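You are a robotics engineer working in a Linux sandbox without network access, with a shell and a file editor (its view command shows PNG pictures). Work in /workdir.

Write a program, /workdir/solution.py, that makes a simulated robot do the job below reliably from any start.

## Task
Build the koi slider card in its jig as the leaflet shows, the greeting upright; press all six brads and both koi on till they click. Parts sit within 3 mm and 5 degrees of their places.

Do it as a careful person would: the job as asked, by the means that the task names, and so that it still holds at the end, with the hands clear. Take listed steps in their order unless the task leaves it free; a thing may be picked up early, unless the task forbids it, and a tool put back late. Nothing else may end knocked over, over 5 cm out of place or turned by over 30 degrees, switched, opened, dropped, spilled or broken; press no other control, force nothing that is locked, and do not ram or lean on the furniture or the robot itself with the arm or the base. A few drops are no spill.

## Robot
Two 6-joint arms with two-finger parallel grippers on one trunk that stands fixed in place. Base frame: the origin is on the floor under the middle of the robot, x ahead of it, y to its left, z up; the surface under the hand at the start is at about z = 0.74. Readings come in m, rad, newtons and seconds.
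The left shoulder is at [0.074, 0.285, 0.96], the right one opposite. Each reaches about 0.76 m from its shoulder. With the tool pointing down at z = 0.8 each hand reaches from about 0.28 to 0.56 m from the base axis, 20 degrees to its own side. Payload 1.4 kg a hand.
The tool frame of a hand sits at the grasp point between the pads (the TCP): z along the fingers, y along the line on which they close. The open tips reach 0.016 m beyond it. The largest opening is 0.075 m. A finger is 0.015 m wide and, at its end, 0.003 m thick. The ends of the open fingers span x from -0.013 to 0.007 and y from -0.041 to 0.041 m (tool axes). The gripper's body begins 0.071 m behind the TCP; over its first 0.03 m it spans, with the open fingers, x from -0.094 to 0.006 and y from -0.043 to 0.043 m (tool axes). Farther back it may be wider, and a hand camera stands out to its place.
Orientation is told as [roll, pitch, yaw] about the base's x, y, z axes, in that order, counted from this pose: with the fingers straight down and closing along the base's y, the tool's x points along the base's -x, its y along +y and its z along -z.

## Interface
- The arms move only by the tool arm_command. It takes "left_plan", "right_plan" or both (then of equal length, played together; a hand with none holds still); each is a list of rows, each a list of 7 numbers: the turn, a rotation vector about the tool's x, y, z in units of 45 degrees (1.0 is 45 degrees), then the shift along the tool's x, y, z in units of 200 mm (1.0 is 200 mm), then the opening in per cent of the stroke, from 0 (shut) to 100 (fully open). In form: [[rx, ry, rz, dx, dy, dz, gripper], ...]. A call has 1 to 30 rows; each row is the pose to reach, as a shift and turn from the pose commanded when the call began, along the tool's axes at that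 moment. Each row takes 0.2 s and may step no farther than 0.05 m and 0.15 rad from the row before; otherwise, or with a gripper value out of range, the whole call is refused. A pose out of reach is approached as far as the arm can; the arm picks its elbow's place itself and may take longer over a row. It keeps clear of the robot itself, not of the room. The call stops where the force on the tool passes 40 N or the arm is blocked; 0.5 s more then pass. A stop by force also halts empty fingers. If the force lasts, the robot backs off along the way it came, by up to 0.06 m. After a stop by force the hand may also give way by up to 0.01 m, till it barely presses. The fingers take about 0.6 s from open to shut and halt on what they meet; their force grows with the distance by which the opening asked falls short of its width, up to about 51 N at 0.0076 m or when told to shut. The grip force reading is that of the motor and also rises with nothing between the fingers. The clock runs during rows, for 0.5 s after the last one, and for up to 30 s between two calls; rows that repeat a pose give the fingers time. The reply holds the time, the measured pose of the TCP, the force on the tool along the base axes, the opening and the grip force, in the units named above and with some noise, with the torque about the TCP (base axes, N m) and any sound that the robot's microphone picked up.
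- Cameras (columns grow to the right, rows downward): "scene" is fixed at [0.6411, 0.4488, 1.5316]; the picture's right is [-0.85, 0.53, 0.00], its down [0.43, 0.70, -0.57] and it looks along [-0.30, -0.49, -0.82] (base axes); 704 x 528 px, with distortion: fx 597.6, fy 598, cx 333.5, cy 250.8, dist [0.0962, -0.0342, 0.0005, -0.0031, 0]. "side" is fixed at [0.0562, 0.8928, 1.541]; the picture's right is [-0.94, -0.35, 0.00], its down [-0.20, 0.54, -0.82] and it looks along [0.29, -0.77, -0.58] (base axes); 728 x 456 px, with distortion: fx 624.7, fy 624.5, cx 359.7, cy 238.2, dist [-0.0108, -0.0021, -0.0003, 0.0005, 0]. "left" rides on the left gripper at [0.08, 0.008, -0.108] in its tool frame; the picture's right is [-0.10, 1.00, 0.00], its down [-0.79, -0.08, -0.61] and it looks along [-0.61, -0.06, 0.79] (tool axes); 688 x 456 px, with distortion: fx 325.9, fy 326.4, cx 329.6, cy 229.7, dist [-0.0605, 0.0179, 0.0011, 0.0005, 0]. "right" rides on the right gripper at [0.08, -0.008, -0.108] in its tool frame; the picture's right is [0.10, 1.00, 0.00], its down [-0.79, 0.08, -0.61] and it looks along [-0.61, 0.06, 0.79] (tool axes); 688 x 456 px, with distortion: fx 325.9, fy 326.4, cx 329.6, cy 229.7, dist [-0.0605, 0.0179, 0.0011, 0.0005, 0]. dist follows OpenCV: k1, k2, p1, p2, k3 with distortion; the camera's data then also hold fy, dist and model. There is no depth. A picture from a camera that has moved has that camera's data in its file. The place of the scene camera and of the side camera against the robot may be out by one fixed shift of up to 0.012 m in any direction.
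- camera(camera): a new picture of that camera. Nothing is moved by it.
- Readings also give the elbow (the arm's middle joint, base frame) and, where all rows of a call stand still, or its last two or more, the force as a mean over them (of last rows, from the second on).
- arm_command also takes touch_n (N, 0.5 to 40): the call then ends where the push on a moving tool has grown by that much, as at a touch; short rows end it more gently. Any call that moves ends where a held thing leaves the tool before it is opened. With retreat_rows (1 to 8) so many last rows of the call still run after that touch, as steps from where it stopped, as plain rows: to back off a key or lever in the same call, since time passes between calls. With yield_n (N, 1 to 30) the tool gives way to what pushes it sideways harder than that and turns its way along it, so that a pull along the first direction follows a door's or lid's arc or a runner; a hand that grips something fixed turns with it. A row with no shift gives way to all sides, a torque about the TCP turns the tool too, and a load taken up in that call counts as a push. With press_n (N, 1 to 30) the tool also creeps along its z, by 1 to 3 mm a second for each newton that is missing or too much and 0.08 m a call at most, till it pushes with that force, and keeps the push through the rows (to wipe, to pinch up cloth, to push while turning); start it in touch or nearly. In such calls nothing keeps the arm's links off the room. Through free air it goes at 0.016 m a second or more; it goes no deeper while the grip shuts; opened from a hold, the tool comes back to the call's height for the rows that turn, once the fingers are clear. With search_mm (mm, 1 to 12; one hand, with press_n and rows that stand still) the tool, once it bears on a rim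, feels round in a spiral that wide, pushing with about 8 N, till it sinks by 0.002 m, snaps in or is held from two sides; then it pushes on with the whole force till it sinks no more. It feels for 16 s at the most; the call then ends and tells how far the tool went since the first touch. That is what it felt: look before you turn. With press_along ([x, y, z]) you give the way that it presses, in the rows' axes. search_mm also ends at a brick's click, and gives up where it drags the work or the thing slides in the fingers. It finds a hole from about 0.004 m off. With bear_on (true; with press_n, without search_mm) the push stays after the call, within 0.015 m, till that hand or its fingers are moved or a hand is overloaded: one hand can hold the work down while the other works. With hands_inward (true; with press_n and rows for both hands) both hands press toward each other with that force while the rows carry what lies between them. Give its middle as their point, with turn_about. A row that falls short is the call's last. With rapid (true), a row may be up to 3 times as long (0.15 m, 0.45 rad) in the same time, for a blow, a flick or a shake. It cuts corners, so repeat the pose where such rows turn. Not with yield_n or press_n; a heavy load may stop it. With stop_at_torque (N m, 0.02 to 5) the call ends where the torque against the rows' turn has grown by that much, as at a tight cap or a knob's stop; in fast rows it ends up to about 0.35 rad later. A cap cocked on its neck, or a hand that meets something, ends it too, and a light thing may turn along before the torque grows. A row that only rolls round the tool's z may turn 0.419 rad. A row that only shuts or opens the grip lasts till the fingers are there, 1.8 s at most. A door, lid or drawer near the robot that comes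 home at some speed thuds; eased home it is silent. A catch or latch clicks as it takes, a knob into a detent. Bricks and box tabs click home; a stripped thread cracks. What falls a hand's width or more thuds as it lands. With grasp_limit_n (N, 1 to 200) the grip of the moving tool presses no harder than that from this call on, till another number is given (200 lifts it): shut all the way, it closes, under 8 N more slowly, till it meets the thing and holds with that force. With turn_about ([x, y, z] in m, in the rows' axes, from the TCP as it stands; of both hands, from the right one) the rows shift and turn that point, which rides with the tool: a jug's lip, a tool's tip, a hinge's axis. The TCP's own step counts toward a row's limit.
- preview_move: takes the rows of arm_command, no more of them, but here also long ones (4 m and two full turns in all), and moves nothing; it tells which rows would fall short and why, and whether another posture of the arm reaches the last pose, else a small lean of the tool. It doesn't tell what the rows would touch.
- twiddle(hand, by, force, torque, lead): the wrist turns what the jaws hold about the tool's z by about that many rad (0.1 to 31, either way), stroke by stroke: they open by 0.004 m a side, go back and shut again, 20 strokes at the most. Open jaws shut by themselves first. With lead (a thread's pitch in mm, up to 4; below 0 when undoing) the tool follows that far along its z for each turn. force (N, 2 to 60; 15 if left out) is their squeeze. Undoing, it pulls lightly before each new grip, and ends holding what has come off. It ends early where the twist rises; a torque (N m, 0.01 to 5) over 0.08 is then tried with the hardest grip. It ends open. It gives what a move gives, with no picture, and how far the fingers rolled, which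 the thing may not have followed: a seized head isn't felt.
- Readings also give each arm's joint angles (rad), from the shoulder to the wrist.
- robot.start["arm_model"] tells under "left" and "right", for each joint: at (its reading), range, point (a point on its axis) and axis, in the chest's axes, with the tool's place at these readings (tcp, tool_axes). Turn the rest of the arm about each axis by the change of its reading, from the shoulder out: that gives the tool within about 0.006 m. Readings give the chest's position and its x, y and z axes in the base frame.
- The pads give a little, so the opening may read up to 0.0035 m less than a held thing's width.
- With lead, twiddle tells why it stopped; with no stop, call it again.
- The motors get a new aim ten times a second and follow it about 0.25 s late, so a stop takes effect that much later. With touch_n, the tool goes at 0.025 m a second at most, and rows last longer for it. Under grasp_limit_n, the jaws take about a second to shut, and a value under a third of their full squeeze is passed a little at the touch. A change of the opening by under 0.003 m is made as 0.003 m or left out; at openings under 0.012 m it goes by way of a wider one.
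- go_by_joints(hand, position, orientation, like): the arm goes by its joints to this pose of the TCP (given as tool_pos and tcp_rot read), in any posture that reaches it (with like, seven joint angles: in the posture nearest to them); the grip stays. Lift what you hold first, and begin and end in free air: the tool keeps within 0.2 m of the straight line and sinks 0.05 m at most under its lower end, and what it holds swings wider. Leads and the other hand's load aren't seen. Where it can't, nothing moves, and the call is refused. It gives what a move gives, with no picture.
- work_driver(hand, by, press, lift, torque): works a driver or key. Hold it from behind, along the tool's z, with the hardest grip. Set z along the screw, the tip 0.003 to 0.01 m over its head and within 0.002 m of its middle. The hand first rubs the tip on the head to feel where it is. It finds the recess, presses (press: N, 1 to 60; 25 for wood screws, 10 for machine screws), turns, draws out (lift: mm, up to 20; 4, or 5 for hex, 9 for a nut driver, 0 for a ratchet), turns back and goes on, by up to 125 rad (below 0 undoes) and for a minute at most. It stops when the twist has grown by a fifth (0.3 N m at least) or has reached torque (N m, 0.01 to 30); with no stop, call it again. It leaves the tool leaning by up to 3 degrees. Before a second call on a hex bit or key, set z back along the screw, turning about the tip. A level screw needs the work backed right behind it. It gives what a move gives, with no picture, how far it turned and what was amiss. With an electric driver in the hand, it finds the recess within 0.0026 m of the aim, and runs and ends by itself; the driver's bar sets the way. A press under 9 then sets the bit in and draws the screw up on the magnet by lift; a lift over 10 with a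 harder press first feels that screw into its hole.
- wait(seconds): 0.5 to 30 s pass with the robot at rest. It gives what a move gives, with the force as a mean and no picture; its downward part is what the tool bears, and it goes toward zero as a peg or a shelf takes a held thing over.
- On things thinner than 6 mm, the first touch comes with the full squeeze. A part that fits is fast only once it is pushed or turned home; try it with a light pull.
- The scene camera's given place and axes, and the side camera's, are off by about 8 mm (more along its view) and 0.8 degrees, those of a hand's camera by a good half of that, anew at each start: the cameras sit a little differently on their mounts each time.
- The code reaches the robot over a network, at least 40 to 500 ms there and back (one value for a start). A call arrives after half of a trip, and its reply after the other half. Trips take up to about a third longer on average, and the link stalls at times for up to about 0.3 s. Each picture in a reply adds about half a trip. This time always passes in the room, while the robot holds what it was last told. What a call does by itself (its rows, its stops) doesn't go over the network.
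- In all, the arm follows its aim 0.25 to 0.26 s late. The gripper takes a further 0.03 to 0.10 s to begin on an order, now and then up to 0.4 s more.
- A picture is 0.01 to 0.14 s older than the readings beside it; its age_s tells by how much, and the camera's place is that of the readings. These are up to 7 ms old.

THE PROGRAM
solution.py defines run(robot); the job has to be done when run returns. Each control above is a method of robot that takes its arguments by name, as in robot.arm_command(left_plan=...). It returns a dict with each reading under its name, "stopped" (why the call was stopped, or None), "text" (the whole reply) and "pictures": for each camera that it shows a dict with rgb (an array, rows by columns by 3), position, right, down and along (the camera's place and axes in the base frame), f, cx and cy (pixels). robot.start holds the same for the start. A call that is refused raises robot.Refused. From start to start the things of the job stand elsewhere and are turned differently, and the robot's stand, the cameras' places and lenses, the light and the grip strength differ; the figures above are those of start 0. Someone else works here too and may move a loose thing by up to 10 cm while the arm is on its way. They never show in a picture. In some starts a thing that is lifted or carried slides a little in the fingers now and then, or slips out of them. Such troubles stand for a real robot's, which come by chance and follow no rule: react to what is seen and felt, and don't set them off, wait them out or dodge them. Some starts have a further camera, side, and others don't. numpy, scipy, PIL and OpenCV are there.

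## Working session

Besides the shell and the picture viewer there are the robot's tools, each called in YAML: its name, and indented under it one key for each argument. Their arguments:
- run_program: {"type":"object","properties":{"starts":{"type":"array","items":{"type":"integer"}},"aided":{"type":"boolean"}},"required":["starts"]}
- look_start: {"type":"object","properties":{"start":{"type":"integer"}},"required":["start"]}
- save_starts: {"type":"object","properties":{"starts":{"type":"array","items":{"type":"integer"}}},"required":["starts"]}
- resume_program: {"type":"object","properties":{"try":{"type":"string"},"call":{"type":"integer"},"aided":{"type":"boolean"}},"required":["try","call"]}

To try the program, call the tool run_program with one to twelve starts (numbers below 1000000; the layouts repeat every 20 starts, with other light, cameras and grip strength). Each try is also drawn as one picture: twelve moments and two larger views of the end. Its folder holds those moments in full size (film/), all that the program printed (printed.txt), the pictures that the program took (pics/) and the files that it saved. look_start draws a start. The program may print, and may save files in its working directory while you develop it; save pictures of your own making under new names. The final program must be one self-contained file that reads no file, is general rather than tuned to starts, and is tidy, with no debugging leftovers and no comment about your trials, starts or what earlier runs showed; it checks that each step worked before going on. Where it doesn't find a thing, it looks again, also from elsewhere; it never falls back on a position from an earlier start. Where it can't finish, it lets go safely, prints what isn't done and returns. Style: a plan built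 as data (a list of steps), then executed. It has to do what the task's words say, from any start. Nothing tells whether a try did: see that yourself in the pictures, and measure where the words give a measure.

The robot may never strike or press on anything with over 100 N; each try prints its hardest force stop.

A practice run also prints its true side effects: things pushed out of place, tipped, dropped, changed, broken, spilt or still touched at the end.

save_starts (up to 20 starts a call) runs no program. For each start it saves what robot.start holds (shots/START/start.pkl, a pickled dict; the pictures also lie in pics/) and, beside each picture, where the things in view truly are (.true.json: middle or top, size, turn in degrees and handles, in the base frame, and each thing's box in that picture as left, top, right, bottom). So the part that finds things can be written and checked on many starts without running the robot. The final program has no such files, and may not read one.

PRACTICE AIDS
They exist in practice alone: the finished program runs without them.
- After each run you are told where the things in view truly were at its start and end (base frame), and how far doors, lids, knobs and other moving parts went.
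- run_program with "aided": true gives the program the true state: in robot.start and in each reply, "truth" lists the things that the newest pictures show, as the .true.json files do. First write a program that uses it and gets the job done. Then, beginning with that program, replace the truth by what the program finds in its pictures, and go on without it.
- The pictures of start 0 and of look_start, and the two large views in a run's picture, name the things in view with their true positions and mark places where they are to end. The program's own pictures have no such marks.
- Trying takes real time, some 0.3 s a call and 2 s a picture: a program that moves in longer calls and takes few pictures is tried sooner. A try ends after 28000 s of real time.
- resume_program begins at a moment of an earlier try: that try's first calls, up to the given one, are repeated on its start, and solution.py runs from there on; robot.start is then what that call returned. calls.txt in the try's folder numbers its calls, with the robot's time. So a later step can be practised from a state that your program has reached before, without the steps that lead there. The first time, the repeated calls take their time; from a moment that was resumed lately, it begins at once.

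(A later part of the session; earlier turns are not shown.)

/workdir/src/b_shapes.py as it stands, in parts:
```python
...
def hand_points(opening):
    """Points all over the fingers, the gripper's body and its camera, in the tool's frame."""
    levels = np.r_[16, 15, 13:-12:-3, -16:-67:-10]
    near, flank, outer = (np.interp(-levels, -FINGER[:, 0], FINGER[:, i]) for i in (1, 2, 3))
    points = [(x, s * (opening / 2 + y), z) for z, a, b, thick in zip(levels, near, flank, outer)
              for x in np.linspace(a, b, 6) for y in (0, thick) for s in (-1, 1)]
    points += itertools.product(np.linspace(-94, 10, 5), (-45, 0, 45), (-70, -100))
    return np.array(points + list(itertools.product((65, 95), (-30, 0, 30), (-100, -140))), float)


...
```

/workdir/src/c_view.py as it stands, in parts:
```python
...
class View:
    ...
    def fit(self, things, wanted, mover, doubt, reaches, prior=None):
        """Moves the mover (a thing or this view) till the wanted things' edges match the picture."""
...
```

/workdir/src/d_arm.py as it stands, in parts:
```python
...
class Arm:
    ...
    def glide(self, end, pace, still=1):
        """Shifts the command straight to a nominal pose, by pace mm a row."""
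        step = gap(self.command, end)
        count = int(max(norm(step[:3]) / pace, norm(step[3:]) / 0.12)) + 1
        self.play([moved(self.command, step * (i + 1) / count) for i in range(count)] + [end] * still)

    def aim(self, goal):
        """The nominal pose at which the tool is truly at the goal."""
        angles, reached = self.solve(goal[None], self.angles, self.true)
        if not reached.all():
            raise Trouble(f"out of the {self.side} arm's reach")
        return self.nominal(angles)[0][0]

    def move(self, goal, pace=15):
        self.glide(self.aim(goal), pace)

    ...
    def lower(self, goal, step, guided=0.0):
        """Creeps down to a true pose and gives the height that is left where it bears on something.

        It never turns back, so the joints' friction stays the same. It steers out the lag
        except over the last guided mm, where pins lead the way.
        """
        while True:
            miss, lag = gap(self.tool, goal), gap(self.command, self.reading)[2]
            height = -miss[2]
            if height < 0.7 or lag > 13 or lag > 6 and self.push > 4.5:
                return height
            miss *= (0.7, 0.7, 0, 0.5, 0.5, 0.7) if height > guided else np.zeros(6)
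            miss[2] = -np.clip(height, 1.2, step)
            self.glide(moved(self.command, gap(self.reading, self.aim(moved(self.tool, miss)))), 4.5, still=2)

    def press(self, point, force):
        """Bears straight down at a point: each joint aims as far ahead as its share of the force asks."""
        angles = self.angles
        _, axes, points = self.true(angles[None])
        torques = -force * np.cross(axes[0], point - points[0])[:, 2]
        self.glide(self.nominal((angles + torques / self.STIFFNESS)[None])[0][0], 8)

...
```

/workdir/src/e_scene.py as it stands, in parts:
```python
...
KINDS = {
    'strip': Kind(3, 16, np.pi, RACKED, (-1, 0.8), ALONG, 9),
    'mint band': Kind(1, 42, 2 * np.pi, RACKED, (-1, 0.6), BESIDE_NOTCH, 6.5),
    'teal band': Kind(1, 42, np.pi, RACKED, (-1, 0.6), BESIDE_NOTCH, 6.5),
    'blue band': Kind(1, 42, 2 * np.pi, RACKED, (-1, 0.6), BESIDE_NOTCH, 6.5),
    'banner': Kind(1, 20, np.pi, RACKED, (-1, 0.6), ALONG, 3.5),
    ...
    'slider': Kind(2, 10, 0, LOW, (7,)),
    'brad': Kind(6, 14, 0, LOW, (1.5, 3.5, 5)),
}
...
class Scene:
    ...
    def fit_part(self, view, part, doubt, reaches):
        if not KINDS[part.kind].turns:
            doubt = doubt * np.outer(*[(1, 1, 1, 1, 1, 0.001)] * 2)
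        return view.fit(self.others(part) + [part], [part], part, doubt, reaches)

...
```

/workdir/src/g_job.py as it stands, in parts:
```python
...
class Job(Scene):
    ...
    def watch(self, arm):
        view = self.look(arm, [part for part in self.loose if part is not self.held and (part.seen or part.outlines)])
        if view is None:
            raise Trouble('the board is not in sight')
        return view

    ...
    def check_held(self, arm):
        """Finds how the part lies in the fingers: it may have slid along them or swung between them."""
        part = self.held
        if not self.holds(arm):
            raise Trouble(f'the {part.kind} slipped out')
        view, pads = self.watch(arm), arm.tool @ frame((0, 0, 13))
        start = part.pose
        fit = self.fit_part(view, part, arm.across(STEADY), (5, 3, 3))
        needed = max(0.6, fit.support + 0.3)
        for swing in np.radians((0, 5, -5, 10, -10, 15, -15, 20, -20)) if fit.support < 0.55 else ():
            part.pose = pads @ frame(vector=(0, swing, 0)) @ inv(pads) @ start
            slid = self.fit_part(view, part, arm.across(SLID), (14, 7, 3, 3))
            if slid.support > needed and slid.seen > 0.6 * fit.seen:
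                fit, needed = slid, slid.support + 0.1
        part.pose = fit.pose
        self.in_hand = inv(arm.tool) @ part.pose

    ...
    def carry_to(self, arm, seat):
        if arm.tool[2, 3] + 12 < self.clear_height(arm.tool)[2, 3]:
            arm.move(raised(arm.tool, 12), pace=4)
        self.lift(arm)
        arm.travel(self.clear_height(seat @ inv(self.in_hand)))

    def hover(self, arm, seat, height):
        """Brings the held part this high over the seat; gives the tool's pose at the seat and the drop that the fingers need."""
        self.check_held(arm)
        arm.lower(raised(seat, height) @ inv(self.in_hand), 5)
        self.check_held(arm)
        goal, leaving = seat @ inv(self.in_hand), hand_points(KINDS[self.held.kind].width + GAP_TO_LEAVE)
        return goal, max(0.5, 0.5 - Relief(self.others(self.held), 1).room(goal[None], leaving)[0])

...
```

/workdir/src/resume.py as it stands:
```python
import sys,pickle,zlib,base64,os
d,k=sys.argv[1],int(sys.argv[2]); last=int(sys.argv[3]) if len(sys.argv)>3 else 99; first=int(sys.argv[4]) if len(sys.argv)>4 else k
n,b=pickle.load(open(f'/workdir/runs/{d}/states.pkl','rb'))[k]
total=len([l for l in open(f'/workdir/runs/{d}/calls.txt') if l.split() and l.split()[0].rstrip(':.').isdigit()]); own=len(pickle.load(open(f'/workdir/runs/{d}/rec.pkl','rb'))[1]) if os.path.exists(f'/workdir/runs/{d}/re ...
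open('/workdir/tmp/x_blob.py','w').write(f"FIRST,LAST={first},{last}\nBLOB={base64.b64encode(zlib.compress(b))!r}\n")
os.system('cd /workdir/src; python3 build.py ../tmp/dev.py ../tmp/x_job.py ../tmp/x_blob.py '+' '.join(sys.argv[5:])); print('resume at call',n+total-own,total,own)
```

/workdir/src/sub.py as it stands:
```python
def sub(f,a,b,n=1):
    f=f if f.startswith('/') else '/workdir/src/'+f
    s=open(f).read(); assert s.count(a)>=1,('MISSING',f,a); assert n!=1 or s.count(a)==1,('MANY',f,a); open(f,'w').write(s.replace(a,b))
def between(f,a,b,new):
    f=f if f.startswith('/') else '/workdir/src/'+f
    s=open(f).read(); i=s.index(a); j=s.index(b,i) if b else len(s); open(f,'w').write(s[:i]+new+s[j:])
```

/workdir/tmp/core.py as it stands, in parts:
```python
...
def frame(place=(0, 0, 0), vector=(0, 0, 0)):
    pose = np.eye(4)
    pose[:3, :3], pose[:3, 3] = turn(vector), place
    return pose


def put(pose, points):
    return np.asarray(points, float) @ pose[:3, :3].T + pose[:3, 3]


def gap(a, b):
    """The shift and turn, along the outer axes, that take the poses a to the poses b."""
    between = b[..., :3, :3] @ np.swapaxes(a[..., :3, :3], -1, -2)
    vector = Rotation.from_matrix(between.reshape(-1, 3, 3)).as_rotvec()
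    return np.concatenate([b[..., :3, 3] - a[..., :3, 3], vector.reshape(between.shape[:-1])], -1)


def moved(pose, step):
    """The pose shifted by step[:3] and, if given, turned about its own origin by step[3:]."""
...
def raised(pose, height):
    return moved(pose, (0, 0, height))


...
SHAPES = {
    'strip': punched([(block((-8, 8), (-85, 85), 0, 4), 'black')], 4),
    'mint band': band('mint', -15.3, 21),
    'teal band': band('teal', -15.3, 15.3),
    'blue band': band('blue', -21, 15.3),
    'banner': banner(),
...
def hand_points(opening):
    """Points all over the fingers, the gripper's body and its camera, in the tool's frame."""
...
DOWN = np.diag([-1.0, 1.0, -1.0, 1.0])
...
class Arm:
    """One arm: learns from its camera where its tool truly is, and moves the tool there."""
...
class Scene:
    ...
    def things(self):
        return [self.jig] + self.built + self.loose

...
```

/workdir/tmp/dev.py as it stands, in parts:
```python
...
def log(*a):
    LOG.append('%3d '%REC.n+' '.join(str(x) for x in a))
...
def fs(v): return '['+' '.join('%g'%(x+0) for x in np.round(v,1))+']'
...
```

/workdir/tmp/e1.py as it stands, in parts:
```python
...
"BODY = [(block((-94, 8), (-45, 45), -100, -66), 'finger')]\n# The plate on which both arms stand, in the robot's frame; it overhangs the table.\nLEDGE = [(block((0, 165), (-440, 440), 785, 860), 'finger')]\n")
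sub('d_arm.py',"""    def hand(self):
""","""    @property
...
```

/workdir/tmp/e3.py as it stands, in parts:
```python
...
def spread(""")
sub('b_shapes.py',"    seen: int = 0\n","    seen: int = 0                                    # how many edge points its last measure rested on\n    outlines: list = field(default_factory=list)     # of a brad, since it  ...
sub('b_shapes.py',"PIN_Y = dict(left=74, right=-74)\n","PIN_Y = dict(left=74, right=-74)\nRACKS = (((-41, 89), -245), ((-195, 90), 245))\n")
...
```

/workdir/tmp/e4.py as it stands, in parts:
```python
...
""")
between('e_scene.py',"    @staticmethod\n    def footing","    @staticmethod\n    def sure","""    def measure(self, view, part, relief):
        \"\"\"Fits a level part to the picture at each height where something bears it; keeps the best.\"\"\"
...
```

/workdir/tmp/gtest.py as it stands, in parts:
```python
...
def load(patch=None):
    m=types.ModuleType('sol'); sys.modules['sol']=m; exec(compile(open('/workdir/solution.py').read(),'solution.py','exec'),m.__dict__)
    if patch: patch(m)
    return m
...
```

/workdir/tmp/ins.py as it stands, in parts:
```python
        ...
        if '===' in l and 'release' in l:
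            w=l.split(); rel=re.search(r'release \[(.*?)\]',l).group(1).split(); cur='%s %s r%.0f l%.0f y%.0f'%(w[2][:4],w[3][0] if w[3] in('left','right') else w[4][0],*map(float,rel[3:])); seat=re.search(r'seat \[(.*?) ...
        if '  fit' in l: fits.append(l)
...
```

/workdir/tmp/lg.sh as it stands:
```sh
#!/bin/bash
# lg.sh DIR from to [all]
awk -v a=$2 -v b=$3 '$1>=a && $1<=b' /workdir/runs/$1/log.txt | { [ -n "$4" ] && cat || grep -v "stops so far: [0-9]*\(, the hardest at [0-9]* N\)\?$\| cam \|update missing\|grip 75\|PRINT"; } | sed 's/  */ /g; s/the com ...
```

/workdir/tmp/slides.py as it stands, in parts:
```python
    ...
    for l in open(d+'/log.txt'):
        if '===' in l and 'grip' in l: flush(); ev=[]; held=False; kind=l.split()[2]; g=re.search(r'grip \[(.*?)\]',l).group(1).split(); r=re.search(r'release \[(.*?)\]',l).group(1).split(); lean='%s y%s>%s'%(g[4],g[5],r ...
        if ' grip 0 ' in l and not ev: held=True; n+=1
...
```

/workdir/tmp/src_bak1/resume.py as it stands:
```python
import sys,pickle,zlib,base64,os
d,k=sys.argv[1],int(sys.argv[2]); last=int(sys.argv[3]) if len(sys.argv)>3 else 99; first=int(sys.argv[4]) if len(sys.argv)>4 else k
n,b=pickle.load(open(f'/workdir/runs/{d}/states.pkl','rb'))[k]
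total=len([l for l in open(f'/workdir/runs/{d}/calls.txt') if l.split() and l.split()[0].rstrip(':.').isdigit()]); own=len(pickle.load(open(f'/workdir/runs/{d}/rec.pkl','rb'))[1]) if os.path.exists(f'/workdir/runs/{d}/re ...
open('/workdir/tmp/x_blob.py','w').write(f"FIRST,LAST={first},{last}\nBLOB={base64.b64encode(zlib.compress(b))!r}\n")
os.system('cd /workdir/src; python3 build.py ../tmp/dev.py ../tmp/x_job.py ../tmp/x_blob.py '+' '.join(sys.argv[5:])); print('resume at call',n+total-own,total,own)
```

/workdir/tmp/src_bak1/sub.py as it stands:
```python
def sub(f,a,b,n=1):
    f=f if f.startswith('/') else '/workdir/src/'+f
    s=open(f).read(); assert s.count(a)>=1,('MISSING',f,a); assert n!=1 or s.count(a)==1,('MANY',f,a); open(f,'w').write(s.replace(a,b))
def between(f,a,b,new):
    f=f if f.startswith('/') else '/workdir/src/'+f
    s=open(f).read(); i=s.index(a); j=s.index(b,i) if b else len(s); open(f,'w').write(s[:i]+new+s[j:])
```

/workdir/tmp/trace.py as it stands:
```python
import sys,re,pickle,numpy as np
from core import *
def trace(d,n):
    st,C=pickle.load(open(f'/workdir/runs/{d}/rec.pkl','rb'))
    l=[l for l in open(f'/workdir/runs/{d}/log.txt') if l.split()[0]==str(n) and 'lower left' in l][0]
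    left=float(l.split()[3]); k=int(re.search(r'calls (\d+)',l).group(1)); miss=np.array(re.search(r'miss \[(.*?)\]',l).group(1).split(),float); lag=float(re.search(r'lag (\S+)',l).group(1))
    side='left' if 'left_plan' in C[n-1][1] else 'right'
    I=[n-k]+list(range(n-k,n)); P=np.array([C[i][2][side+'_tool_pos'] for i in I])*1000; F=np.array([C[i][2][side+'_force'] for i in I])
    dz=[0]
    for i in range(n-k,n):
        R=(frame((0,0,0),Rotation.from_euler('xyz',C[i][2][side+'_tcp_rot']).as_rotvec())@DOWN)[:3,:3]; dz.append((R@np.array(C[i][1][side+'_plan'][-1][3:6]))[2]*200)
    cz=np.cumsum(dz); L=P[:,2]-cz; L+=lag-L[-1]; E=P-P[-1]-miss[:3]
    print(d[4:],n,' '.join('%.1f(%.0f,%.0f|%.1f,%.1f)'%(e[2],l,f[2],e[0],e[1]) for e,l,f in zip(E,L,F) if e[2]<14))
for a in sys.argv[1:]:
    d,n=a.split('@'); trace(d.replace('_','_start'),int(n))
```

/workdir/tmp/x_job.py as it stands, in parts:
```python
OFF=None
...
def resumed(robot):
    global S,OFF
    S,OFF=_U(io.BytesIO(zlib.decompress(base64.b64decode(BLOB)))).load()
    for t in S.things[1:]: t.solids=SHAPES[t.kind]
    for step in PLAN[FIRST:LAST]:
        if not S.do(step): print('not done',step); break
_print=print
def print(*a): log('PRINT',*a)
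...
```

View /workdir/tmp/m1.png

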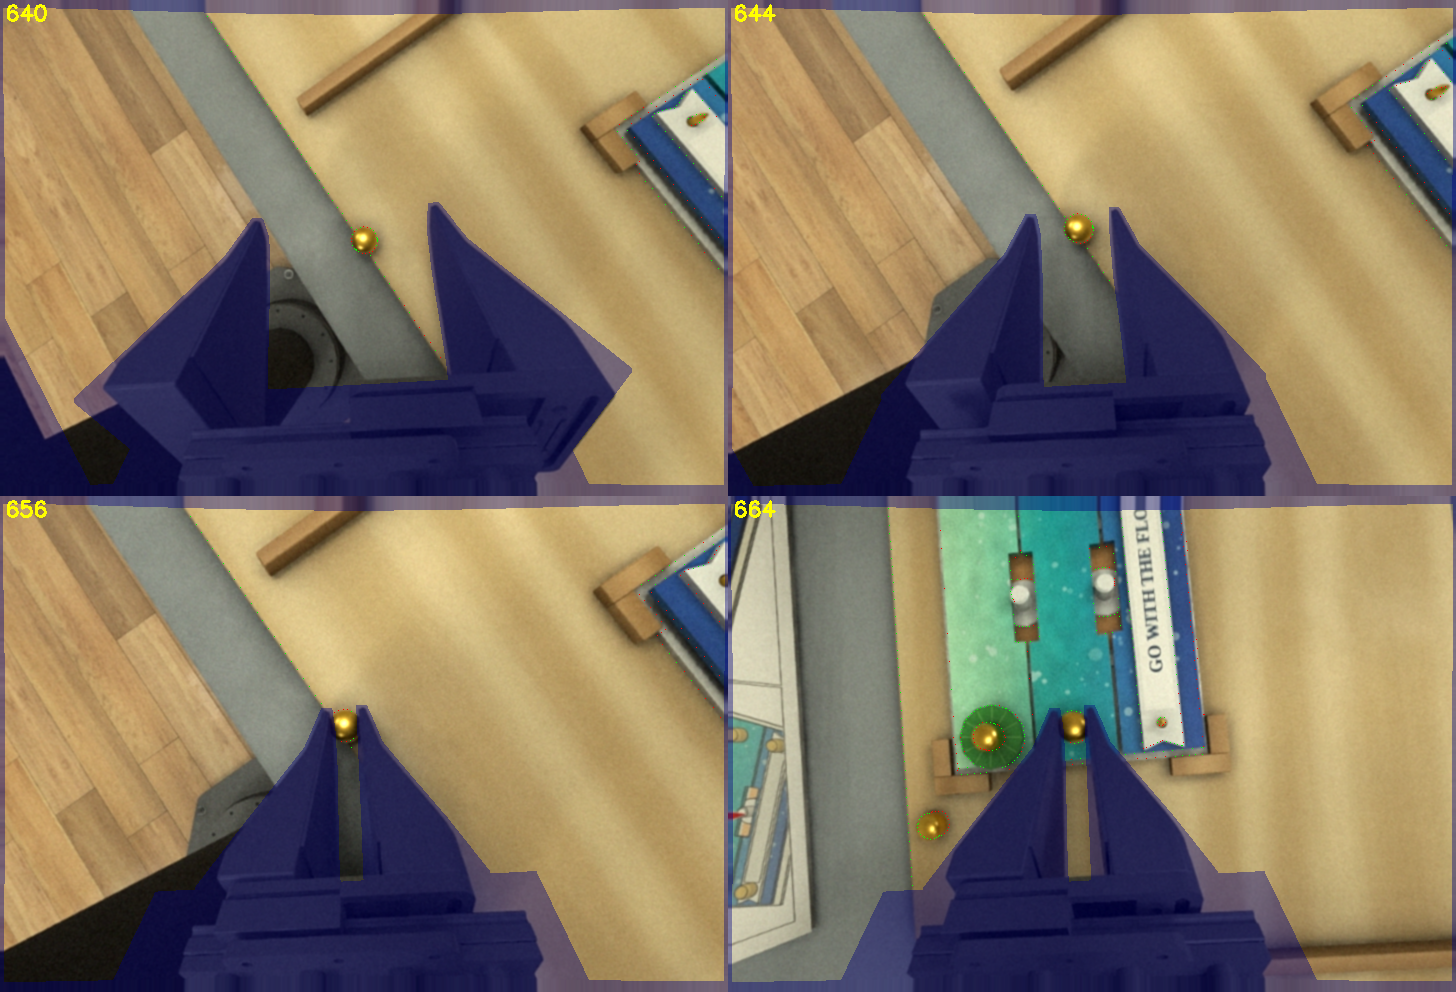

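```bash
cd /workdir/tmp; cat > picks.py <<'E'
import sys,glob,re,numpy as np
from core import *
R=[]
for d in sorted(glob.glob('/workdir/runs/02[6789]_start*')+glob.glob('/workdir/runs/03*_start*')):
    cur=None
    for l in open(d+'/log.txt'):
        if '===' in l and 'grip [' in l:
            w=l.split(); g=np.array(re.search(r'grip \[(.*?)\]',l).group(1).split(),float); at=np.array(re.search(r'at \[(.*?)\]',l).group(1).split(),float); cur=(w[2],g,at); k=0
        elif 'lower left' in l and cur:
            k+=1
            if k==2 and cur[0]=='brad':
                g=cur[1]; T=frame(g[:3],Rotation.from_euler('xyz',g[3:],degrees=True).as_rotvec())@DOWN
                low=put(T,hand_points(22))[:,2].min()-cur[2][2]; left=float(l.split()[3]); lag=float(re.search(r'lag (\S+)',l).group(1))
                R.append((-round(g[4]),round(g[3]),round(low+left,1),lag,float(l.split()[-1]),d[-10:]+'@'+l.split()[0]))
for r in sorted(R):
    if r[3]>4.5 or abs(r[0])>25: print(*r)
print(len(R))
E
python3 picks.py
```

```text
-40 0 2.4 6.2 4.9 29_start11@654
-40 0 3.7 13.9 3.4 029_start4@498
-40 0 5.6 11.1 6.7 029_start4@514
-40 0 5.8 11.8 4.6 029_start4@569
-30 0 1.5 3.8 0.2 029_start4@530
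-20 0 1.9 5.8 1.3 029_start0@622
-10 0 2.2 6.7 2.6 029_start4@670
20 0 2.1 12.8 -0.3 29_start11@808
20 0 39.1 13.3 0.9 29_start11@793
30 0 1.7 4.0 0.7 029_start4@585
30 0 2.3 6.9 5.6 29_start11@495
35 0 -5.7 1.5 0.4 029_start5@749
40 0 1.2 -4.9 0.7 29_start11@845
40 0 1.7 3.9 0.7 029_start4@845
45 0 -10.6 2.3 0.9 029_start5@704
42
```

```bash
cd /workdir/tmp; ./lg.sh 029_start4 476 572 | grep -E "===|lower|reach" | cut -c1-175; ./lg.sh 029_start11 780 810 | grep -E "===|lower|reach"| cut -c1-175; python3 - <<'E'
import pickle,numpy as np
st,C=pickle.load(open('/workdir/runs/029_start11/rec.pkl','rb'))
for i in range(784,794):
    n,k,r=C[i]
    if n=='camera': continue
    s='left' if 'left_plan' in k else 'right'
    print(i+1,s,np.round(np.array(k[s+'_plan'][-1][3:6])*200,1),r[s+'_tool_pos'],r[s+'_joint angles'],r[s+'_force'])
E
```

```text
479 lower left 0.2 calls 8 miss [-0.2 0.9 -0.2 2.5 2 -4.9] lag 4.5 Fz 0.2
483 === brad left at [-144.2 0.1 0 0 0 0] final cost 0.52 grip [-150.9 -6.7 16.1 0 40 -135] seat [44 74 13 0 0 -135] release [44 83.5 29.1 0 40 90] 2.
490 lower left -1.8 calls 4 miss [1 -0.3 1.8 -2.8 -3.7 2.2] lag 2.6 Fz 0.5
498 lower left 2.6 calls 7 miss [-0.5 0.8 -2.6 1.4 2.1 -0.2] lag 13.9 Fz 3.4
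501 === brad left at [-144.4 0.6 0 0 0 0] final cost 0.53 grip [-142 9.8 16.1 0 40 75] seat [44 74 13 0 0 15] release [44 83.5 29.1 0 40 90] 2.7s
508 lower left -1.5 calls 4 miss [1 -0.8 1.5 -2.1 -4.1 -1.3] lag 2.3 Fz 1.0
514 lower left 4.5 calls 5 miss [0 -0.3 -4.5 5.2 -12 -1.9] lag 11.1 Fz 6.7
517 === brad left at [-144.4 0.3 -0.1 0 0 0] final cost 0.55 grip [-139.1 5.5 17.1 0 30 45] seat [44 74 13 0 0 45] release [44 81.4 30.2 0 30 90] 2.7s
525 lower left -0.7 calls 5 miss [-0.3 0.3 0.7 -1.2 3.2 0.7] lag 3.9 Fz -0.6
530 lower left -0.0 calls 4 miss [1.2 -0.6 0 1.2 -2.2 2.3] lag 3.8 Fz 0.2
540 lower left -1.1 calls 4 miss [0.2 0 1.1 -0.5 -4.1 1.6] lag 1.7 Fz 0.9
547 lower left -1.2 calls 6 miss [-0.6 -0.7 1.2 -1.6 5.3 2.7] lag 2.3 Fz 1.6
554 === brad right at [-61.9 -136 0 0 0 0] final cost 0.78 grip [-59.4 -145.2 16.1 0 40 -75] seat [44 -74 13 0 0 -150] release [37.3 -67.3 29.1 0 40 1
563 lower left -3.3 calls 5 miss [1.4 -0.1 3.3 1 -4.3 -1.1] lag -0.1 Fz -0.2
569 lower left 4.7 calls 5 miss [-0.4 -0.9 -4.7 1.8 1.6 -3.7] lag 11.8 Fz 4.6
572 === brad right at [-62.1 -136.4 0 0 0 0] final cost 0.69 grip [-67.2 -139.4 18 0 -30 30] seat [44 -74 13 0 0 0] release [38.9 -77 31.1 0 -30 30] 4
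782 === brad right at [-5.9 -356.5 0 0 0 0] final cost 0.54 grip [-9.4 -355.5 18.4 0 -20 -15] seat [-44 74 13 0 0 45] release [-47.1 72.2 31.4 0 -20 3
788 === brad right at [-6.6 -355.3 0 0 0 0] final cost 0.54 grip [-10.1 -354.4 18.4 0 -20 -15] seat [-44 74 13 0 0 45] release [-47.1 72.2 31.4 0 -20 
792 lower left 21.6 calls 2 miss [-1.4 0.2 -21.6 13.9 6.3 -5.2] lag 13.3 Fz 0.9
793 lower left 37.6 calls 0 miss [-1.7 -1.3 -37.6 11.4 6.7 -6.4] lag 13.3 Fz 0.9
796 === brad right at [-6.2 -356.1 0 0 0 0] final cost 0.56 grip [-8.7 -353.6 18.4 0 -20 -45] seat [-44 74 13 0 0 75] release [-47.1 72.2 31.4 0 -20 3
803 lower left -0.6 calls 5 miss [0.9 0.7 0.6 0.3 -2.2 2.1] lag 11.9 Fz 0.3
808 lower left 0.6 calls 4 miss [-0.1 0.4 -0.6 0.4 4.5 -1.5] lag 12.8 Fz -0.3
785 right [-35.9  -0.1  20.6] [0.5322, -0.4124, 0.8357] [-0.129, 1.011, 0.0, 0.908, 1.213, 1.627, -1.237] [-0.2, 0.2, 0.2]
787 right [38.6  7.8  0.2] [0.5065, -0.4408, 0.8328] [-0.545, 0.871, 0.0, 1.312, 0.948, 1.129, 1.475] [1.4, -0.5, -0.1]
789 right [24.1  0.8 32.3] [0.5233, -0.4135, 0.8143] [-0.211, 0.761, 0.0, 1.443, 0.585, 1.648, -0.031] [1.1, -0.3, -0.1]
791 right [0.5 3.  8.3] [0.5278, -0.4105, 0.8117] [-0.213, 0.768, 0.0, 1.442, 0.565, 1.621, -0.028] [-1.0, 0.2, 0.2]
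792 right [3.  0.1 7.4] [0.529, -0.4105, 0.8044] [-0.222, 0.785, 0.0, 1.445, 0.548, 1.593, -0.028] [0.2, -0.2, 0.9]
794 right [0. 0. 0.] [0.5281, -0.41, 0.8031] [-0.22, 0.787, 0.0, 1.443, 0.552, 1.595, -0.028] [-0.3, -0.1, 1.2]
```

```bash
cd /workdir/tmp; python3 ins.py 029 brad | cut -c1-150 | awk '{$NF="";print}' | cut -c1-120 | sed 's/\[[^]]*\] *$//' | head -44; python3 ins.py 029 koi | cut -c1-130 | head -40
```

```text
0 490 brad l r0 l-20 y-30 44,74 0.7 [0.3 0.4 -0.7 -0.3 3.1 0.5] lag 11.1 SNAP@14 24/0.88[-0.3 -0.7 -0.1] 24/0.88[-0.9 -0
0 535 brad r r0 l0 y120 44,-74 0.7 [-0.9 0.3 -0.7 8 3.2 2.1] lag 12.4 SNAP@14 
0 576 brad r r0 l20 y-75 0,74 4.6 [-1.2 -4 -4.6 -7.5 4.9 -0.3] lag 14.1 FAIL@26 20/0.60[-0.4 0.1 -0.3] 20/0.95[-0.5 0.4 
0 648 brad r r0 l20 y150 0,74 1.7 [-6.2 -1 -1.7 -0.8 44.2 0.3] lag 13.5 FAIL@23 20/0.65[0.7 -0.2 2.3] 20/0.70[0.9 -0.1 
11 495 brad l r0 l-30 y-30 44,74 0.8 [-1.3 0.7 -0.8 2.2 6.8 -0.2] lag 6.9 retry 61/0.93[3.7 -0.9 
11 519 brad l r0 l-30 y-30 44,74 3.5 [-2.5 1.2 -3.5 5.5 13.4 -0.6] lag 14.8 SNAP@14 31/0.97[-2.6 2.6 
11 603 brad l r0 l20 y90 0,74 0.6 [-0.4 0.8 -0.6 6.1 -1.9 1.2] lag 6.2 FAIL@20 26/0.65[-0.9 0.1 1.5] 25/0.80[-0.8 0.4 
11 654 brad l r0 l40 y90 0,74 1.3 [-0.3 -0.4 -1.3 -4.2 8.9 2.8] lag 6.2 retry 59/0.71[0.5 -0.6 
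11 774 brad r r0 l20 y-75 -44,74 -2.1 [0.5 -0.2 2.1 -3.3 -0.2 -6.6] lag 11.0 retry 
11 803 brad r r0 l-20 y30 -44,74 -0.6 [0.9 0.7 0.6 0.3 -2.2 2.1] lag 11.9 retry 
4 498 brad l r0 l40 y90 44,74 2.6 [-0.5 0.8 -2.6 1.4 2.1 -0.2] lag 13.9 retry 
4 514 brad l r0 l40 y90 44,74 4.5 [0 -0.3 -4.5 5.2 -12 -1.9] lag 11.1 retry 
4 569 brad r r0 l40 y135 44,-74 4.7 [-0.4 -0.9 -4.7 1.8 1.6 -3.7] lag 11.8 retry 59/0.83[0.1 0.4 
4 606 brad r r0 l-30 y30 44,-74 0.6 [-1.6 -1.2 -0.6 2.4 4 6.3] lag 5.5 SNAP@14 28/1.00[-1.8 -1.3 
4 647 brad l r0 l10 y-135 0,74 0.0 [-0.2 -0.4 0 -2.9 3.6 -0.4] lag 6.8 SNAP@14 22/0.77[0.1 0.3 1.2] 22/0.82[0.4 0.5 
4 670 brad r r0 l10 y135 0,-74 0.7 [-0.2 0.2 -0.7 0.8 -2.4 -1.1] lag 6.7 retry 
4 750 brad l r0 l0 y45 -44,74 1.2 [0.3 1.4 -1.2 4.6 0.8 1.8] lag 13.0 FAIL@32 17/0.41[-0.6 0 1.3] 18/0.67[-1.9 -1.2 
4 823 brad l r0 l0 y-105 -44,74 0.7 [-0.4 -0.2 -0.7 -2 6.6 -0.2] lag 10.2 SNAP@17 16/0.62[1.3 0.5 0.6] 15/0.60[1.5 1.9 
4 911 brad r r0 l0 y105 -44,-74 0.5 [-0.1 -0.1 -0.5 -3.3 7.5 -1.3] lag 11.5 SNAP@14 15/0.67 
5 562 brad l r0 l0 y60 0,74 0.7 [0.3 0.5 -0.7 -1.5 -2.4 6.1] lag 10.0 SNAP@17 16/0.62[0.2 -0.2 -0.1] 16/0.62[-0.1 -0.7 
5 727 brad r r0 l27 y0 -140,-140 1.2 [0.3 0.4 -1.2 -0.6 -5.5 1.5] lag 11.5 retry 25/0.84 
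5 768 brad r r0 l40 y120 -140,-140 3.0 [-0.1 0.2 -3 1.9 -0.5 1.1] lag 8.2 retry 19/0.74 
5 813 brad r r0 l0 y30 -44,-74 1.2 [-1.1 -0.3 -1.2 1.3 0.2 2.5] lag 13.6 SNAP@17 
```

```bash
cd /workdir/tmp; python3 trace.py 029_0@576 029_0@648 029_11@603 029_4@750 029_0@490 029_11@519; ./lg.sh 029_start11 603 612 | cut -c1-140; ./lg.sh 029_start11 750 762 | cut -c1-140;  ./lg.sh 029_start0 576 586 | cut -c1-140
```

```text
start0 576 8.6(-2,-1|-1.2,-0.4) 9.0(1,0|-0.5,0.2) 7.7(2,0|-0.6,-0.3) 5.5(2,0|-0.1,-0.2) 4.8(3,1|0.2,-0.2) 4.7(5,2|0.1,0.1) 4.9(8,2|-0.2,0.8) 4.9(10,2|-0.2,1.3) 4.7(12,3|1.1,2.6) 4.6(14,4|1.2,4.0)
start0 648 11.3(-10,1|-0.4,-1.2) 11.7(-7,-0|0.2,-0.6) 7.0(-10,-0|0.1,-0.9) 7.1(-7,0|0.7,-0.3) 6.0(-6,0|0.8,0.1) 3.7(-6,2|0.7,-0.5) 3.6(-4,1|0.9,-0.6) 3.5(-2,2|1.0,-0.6) 3.3(-0,1|1.2,-0.4) 3.4(2,2|1.5,-0.2) 3.3(4,2|2.3,-0.1) 2.8(6,4|2.9,0.3) 2.9(8,4|4.0,0.3) 2.9(10,3|4.9,0.7) 2.9(13,3|5.9,1.6) 1.7(14,4|6.2,1.0)
start11 603 12.5(1,-0|-0.6,0.1) 9.5(1,0|-0.8,1.4) 9.5(3,1|0.6,0.4) 6.3(2,0|-0.5,0.2) 6.0(4,-0|0.4,-0.2) 2.7(3,1|0.7,-0.1) 0.9(3,2|0.4,-0.4) 0.8(4,1|0.5,-0.3) 0.8(5,2|0.4,-0.6) 0.6(6,2|0.4,-0.8)
start4 750 10.2(-1,0|0.6,0.3) 10.2(1,0|0.6,0.3) 7.7(0,1|-0.3,0.5) 7.4(2,0|0.1,-0.4) 6.0(3,0|0.7,-1.0) 2.2(2,1|-0.4,-0.6) 2.0(4,2|-0.2,-0.6) 1.9(6,3|-0.2,-0.8) 1.9(7,3|-0.3,-1.0) 1.7(9,3|-0.2,-1.1) 1.3(11,3|-0.4,-1.0) 1.2(12,3|-0.2,-1.0) 1.2(13,3|-0.3,-1.4)
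start0 490 13.5(-0,1|0.4,0.3) 13.5(2,1|0.4,0.3) 12.4(3,1|1.1,-0.5) 8.9(2,-0|0.7,-0.0) 7.4(3,0|0.7,-0.0) 3.5(1,1|-1.0,0.6) 2.6(2,1|-1.0,0.2) 1.7(4,1|-0.7,0.3) 1.5(5,2|-0.6,0.2) 1.4(6,2|-0.5,0.2) 1.3(8,1|-0.6,0.1) 1.2(9,2|-0.7,-0.2) 1.4(10,3|0.1,0.2) 0.7(11,4|-0.3,-0.4)
start11 519 12.5(-5,-0|0.0,1.2) 12.5(-2,-0|0.0,1.2) 11.9(-1,-0|-0.3,-0.2) 13.1(3,0|1.4,-0.1) 10.5(2,0|0.6,-0.2) 8.4(2,1|0.6,0.2) 4.8(1,0|-1.5,0.5) 4.3(2,-0|-0.5,0.4) 4.4(5,-0|-0.1,-0.4) 3.9(6,1|1.0,-0.2) 3.8(9,2|1.0,-0.6) 3.6(11,2|1.0,-1.3) 3.6(13,2|1.7,-1.0) 3.5(15,3|2.5,-1.2)
603 lower left 0.6 calls 11 miss [-0.4 0.8 -0.6 6.1 -1.9 1.2] lag 6.2 Fz 2.5
604 grip 0 width 12.5 force 59.6
605 press 10 F [-0.9, 0.7, 9.3] tool [-1.5 81.9 24.9 0.2 26.6 89.9] w 12.5
606 press 14 F [-1.5, 0.1, 13.8] tool [-3 81.8 23.7 0.7 26.4 90.2] w 12.5
607 press 17 F [-0.5, 0.5, 17.3] tool [-3.2 82.5 22.9 0.7 26.1 90.1] w 12.5
608 press 20 F [-0.2, -0.5, 20.2] tool [-4.1 83.2 21.7 0.9 26 90.2] w 12.5
609 >> stops so far: 1 | stopped in row 4 (left hand): the arm was blocked (hand on something outside); 
610 press 0 F [1.0, -1.3, 1.4] tool [-0.8 80.1 27.8 1.2 28.5 90.1] w 12.5
752 lower left -0.6 calls 9 miss [0.3 -0.5 0.6 -4 -0.6 -1.6] lag 2.2 Fz 0.8
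753 grip 0 width 12.5 force 58.9
754 press 10 F [-0.1, 0.4, 10.7] tool [-43.7 64.9 28 -0.4 24.6 -75.6] w 12.5
755 press 14 F [-1.1, -0.4, 13.8] tool [-44.6 65.4 26.8 -0.7 24.5 -75.5] w 12.5
756 press 17 F [-0.9, -1.9, 17.3] tool [-45.4 65.3 25.9 -1.4 24.3 -75.9] w 12.5
757 press 20 F [1.7, 0.1, 20.3] tool [-45.8 65.5 25.2 -1.8 24 -76] w 12.5
758 press 23 F [-2.3, -1.0, 24.0] tool [-46.8 64.7 23.4 -2.2 23.8 -76.1] w 12.5
759 press 26 F [0.1, -0.6, 27.5] tool [-47.7 64.1 22.1 -2.7 23.6 -76.2] w 12.5
760 >> stops so far: 2 | stopped in row 4 (right hand): the arm was blocked (hand on something outside); 
761 press 0 F [-2.6, -1.3, 3.5] tool [-43.6 67 30.4 -1.8 25.5 -76.1] w 12.5
576 lower left 4.6 calls 11 miss [-1.2 -4 -4.6 -7.5 4.9 -0.3] lag 14.1 Fz 3.7
577 grip 0 width 12.8 force 50.5
578 press 10 F [-2.8, -2.2, 10.9] tool [2.9 69.7 31.5 0 23.1 -75.3] w 12.8
579 press 14 F [-2.5, -2.2, 14.7] tool [1.6 69.5 30.5 -0.3 22.8 -75.3] w 12.8
580 press 17 F [0.0, -0.7, 17.8] tool [1 69.4 30 -0.5 22.6 -75.4] w 12.8
581 press 20 F [0.8, 0.5, 19.8] tool [0.3 69.2 29 -0.4 22.5 -75.3] w 12.8
582 press 23 F [0.3, -0.8, 22.9] tool [-1.6 68.2 27.2 -1 22.3 -75.7] w 12.8
583 press 26 F [1.0, -0.6, 26.1] tool [-1.6 67.7 26.2 -0.9 22.2 -75.6] w 12.8
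584 >> stops so far: 1 | stopped in row 4 (right hand): the arm was blocked (hand on something outside); 
585 press 0 F [-1.1, 0.4, 1.9] tool [-1.1 75.7 27.7 0 24.4 -75.2] w 12.5
```

```bash
cd /workdir/src; PYTHONPATH=. python3 - <<'E'
from sub import *
sub('b_shapes.py',"itertools.product(np.linspace(-94, 10, 5), (-45, 0, 45), (-70, -100))","itertools.product(np.linspace(-114, 10, 6), (-45, 0, 45), (-68, -100))")
sub('e_scene.py',"LOW, (1.5, 3.5, 5)),","LOW, (2.2, 3.7, 5)),")
sub('g_job.py',"""        for swing in np.radians((0, 5, -5, 10, -10, 15, -15, 20, -20)) if fit.support < 0.55 else ():
""","""        swings = np.radians((0, 5, -5, 10, -10, 15, -15, 20, -20) if KINDS[part.kind].turns else (0,))
        for swing in swings if fit.support < 0.55 else ():
""")
sub('e_scene.py',"""        if not KINDS[part.kind].turns:
            doubt = doubt * np.outer(*[(1, 1, 1, 1, 1, 0.001)] * 2)
""","""        if not KINDS[part.kind].turns:
            doubt = doubt * np.outer(*[(1, 1, 1, 0.1, 0.1, 0.001)] * 2)
""")
between('d_arm.py',"        while True:\n            miss, lag","    def press(",'''        free, before = 0.0, np.inf
        while True:
            miss, lag = gap(self.tool, goal), gap(self.command, self.reading)[2]
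            height = -miss[2]
            if before - height > 1.5:
                free = max(min(lag, 12), 0)
            if height < 0.7 or lag > max(12, free + 7) or lag > max(6, free + 2) and self.push > 4.5:
                return height
            miss *= (0.7, 0.7, 0, 0.5, 0.5, 0.7) if height > guided else np.zeros(6)
            miss[2], before = -np.clip(height, 1.2, step), height
            self.glide(moved(self.command, gap(self.reading, self.aim(moved(self.tool, miss)))), 4.5, still=2)

''')
E
cat > ../tmp/x_exp.py <<'E'
def insert(self, arm, seat, click):
    entry = 6
    self.carry_to(arm, seat)
    def truth():
        out=[]
        for t in REC.truth:
            p=np.array(t['centre'])*1000-OFF
            if abs(p[0]-seat[0,3])<8 and abs(p[1])<40: out.append((t['name'][-6:],p,t.get('tilt')))
        return out
    for off in (0,1.5,-1.5,2.5,-2.5,3.5,-3.5,5,0):
        self.check_held(arm); s=[p for n,p,_ in truth() if n=='slider']
        if s: seat=frame((s[0][0],s[0][1],10))@frame(vector=Rotation.from_matrix(seat[:3,:3]).as_rotvec())
        goal,drop=self.hover(arm,moved(seat,(0,off,0)),entry+10); before=truth()
        left=arm.lower(goal,2.2,guided=entry); self.watch(arm)
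        log('EXP',off,'left %.1f'%left,'miss',fs(gap(arm.tool,goal)[:2]),'before',before,'after',truth())
        arm.move(raised(goal, entry + 22), pace=4)
    raise SystemExit
Job.insert=insert
E
python3 resume.py 029_start11 17 18 17 ../tmp/x_exp.py; ls /workdir/runs/029_start11
```

```text
resume at call 868 971 971
calls.txt
film
film.png
log.txt
pics
printed.txt
rec.pkl
solution.py
states.pkl
```

```bash
cd /workdir/src; PYTHONPATH=. python3 - <<'E'
from sub import *
sub('../tmp/x_job.py',"    for t in S.things[1:]: t.solids=SHAPES[t.kind]\n","    for t in S.things[1:]: t.solids=SHAPES[t.kind]\n    for a in S.arms: a.sign=1 if a.side=='left' else -1; a.limits[2,0]=Arm.STRAIGHTEST\n")
sub('../tmp/x_exp.py',"raise SystemExit","raise KeyError")
E
python3 resume.py 029_start11 17 18 17 ../tmp/x_exp.py
```

```text
resume at call 868 971 971
```

resume_program:
  try: "029_start11"
  call: 868
  aided: true

```text
start 11: the program ran to its end; ended at 1745 s after 216 calls; force stops 0; side effects: sc koi0 is still touched; picture: runs/030_start11/film.png
truly, at the start (base frame, m): black spacer strip middle [0.609, -0.3, 0.761], turned -90.0 degrees; black spacer strip middle [0.561, -0.3, 0.761], turned -90.0 degrees; black spacer strip middle [0.513, -0.3, 0.761], turned -90.0 degrees; mint green inked band middle [0.522, 0.19, 0.76], turned -90.0 degrees; teal inked band middle [0.447, 0.19, 0.76], turned -90.0 degrees; blue inked band middle [0.597, 0.19, 0.76], turned -90.0 degrees; greeting banner middle [0.377, 0.19, 0.76], turned -90.0 degrees; lily pad middle [0.377, -0.245, 0.76], turned -90.0 degrees; white slider middle [0.42, -0.015, 0.755], turned -90.0 degrees; lily pad middle [0.377, -0.345, 0.76], turned -90.0 degrees; white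 slider middle [0.423, -0.125, 0.755], turned 96.0 degrees; orange koi middle [0.447, -0.242, 0.761], turned -90.0 degrees; orange koi middle [0.447, -0.342, 0.761], turned -90.0 degrees; gold brad middle [0.364, 0.031, 0.754], turned 139.0 degrees; gold brad middle [0.369, -0.198, 0.754], turned 54.0 degrees; gold brad middle [0.329, 0.06, 0.754], turned 67.0 degrees
truly, at the end (base frame, m): black spacer strip middle [0.494, -0.055, 0.754], turned -90.0 degrees; black spacer strip middle [0.537, -0.056, 0.754], turned -90.0 degrees; black spacer strip middle [0.582, -0.056, 0.754], turned -90.0 degrees; mint green inked band middle [0.582, -0.056, 0.757], turned -90.0 degrees; teal inked band middle [0.537, -0.056, 0.757], turned -90.0 degrees; blue inked band middle [0.493, -0.055, 0.757], turned -90.0 degrees; greeting banner middle [0.493, -0.055, 0.76], turned -90.0 degrees; lily pad middle [0.582, 0.018, 0.76], turned -95.0 degrees; white slider middle [0.516, -0.055, 0.758], turned 164.0 degrees; lily pad middle [0.582, -0.13, 0.76], turned -91.0 degrees; white slider middle [0.558, -0.075, 0.758], turned 33.0 degrees; orange koi middle [0.552, -0.079, 0.775], turned -91.0 degrees; orange koi middle [0.447, -0.342, 0.761], turned -90.0 degrees; gold brad middle [0.581, 0.019, 0.768], turned 154.0 degrees; gold brad middle [0.537, -0.129, 0.765], turned 159.0 degrees; gold brad middle [0.537, 0.019, 0.765], turned -76.0 degrees
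```

```bash
cd /workdir/tmp; grep -E "===|EXP|PRINT" ../runs/030_start11/log.txt | sed "s/array//g; s/[()']//g; s/  */ /g" | cut -c1-230
```

```text
 0 === koi right at [-90 -190.7 8 0 0 0] final cost 0.58 grip [-90 -199.8 28.3 0 20 -90] seat [22.4 0.3 10 0 0 0] release [22.4 -8.8 30.3 0 20 -90] 0.6s
 41 EXP 0 left 0.7 miss [-1.2 -3] before [slider, [23. , 1. , 9.5], 0, ge koi, [21. , 6. , 29.5], 1] after [slider, [25. , 5. , 9.5], 2, ge koi, [25. , 7. , 16.5], 2]
 61 EXP 1.5 left 4.1 miss [-5.6 -3] before [slider, [21. , -3. , 9.5], 0, ge koi, [18. , 0. , 26.5], 3] after [slider, [24. , 0. , 9.5], 0, ge koi, [28. , 5. , 20.5], 2]
 87 EXP -1.5 left 1.0 miss [-3.2 -4.3] before [slider, [21. , -5. , 9.5], 0, ge koi, [16. , -4. , 26.5], 3] after [slider, [25. , -1. , 9.5], 2, ge koi, [25. , 2. , 16.5], 2]
106 EXP 2.5 left 5.0 miss [-4.3 -3.4] before [slider, [ 21. , -10. , 9.5], 0, ge koi, [17. , -8. , 27.5], 3] after [slider, [24. , -8. , 9.5], 0, ge koi, [26. , 0. , 20.5], 2]
129 EXP -2.5 left 1.4 miss [-3.4 -3.5] before [slider, [ 21. , -12. , 9.5], 0, ge koi, [ 14. , -10. , 25.5], 4] after [slider, [25. , -9. , 9.5], 2, ge koi, [25. , -7. , 16.5], 2]
150 EXP 3.5 left 5.2 miss [-2.8 -2.3] before [slider, [ 21. , -17. , 9.5], 0, ge koi, [ 16. , -14. , 28.5], 4] after [slider, [ 24. , -15. , 9.5], 0, ge koi, [25. , -7. , 20.5], 1]
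172 EXP -3.5 left 2.0 miss [-3 -3.8] before [slider, [ 21. , -18. , 9.5], 0, ge koi, [ 15. , -15. , 25.5], 4] after [slider, [ 25. , -16. , 9.5], 2, ge koi, [ 25. , -14. , 16.5], 2]
193 EXP 5 left 4.7 miss [-3.7 -4.3] before [slider, [ 20. , -21. , 9.5], 0, ge koi, [ 14. , -24. , 24.5], 3] after [slider, [ 24. , -18. , 9.5], 1, ge koi, [24. , -8. , 20.5], 2]
215 EXP 0 left 1.8 miss [-2.1 -3.6] before [slider, [ 22. , -21. , 9.5], 0] after [slider, [ 25. , -17. , 9.5], 2, ge koi, [ 25. , -15. , 16.5], 2]
216 PRINT EXC ,**k; return r
```

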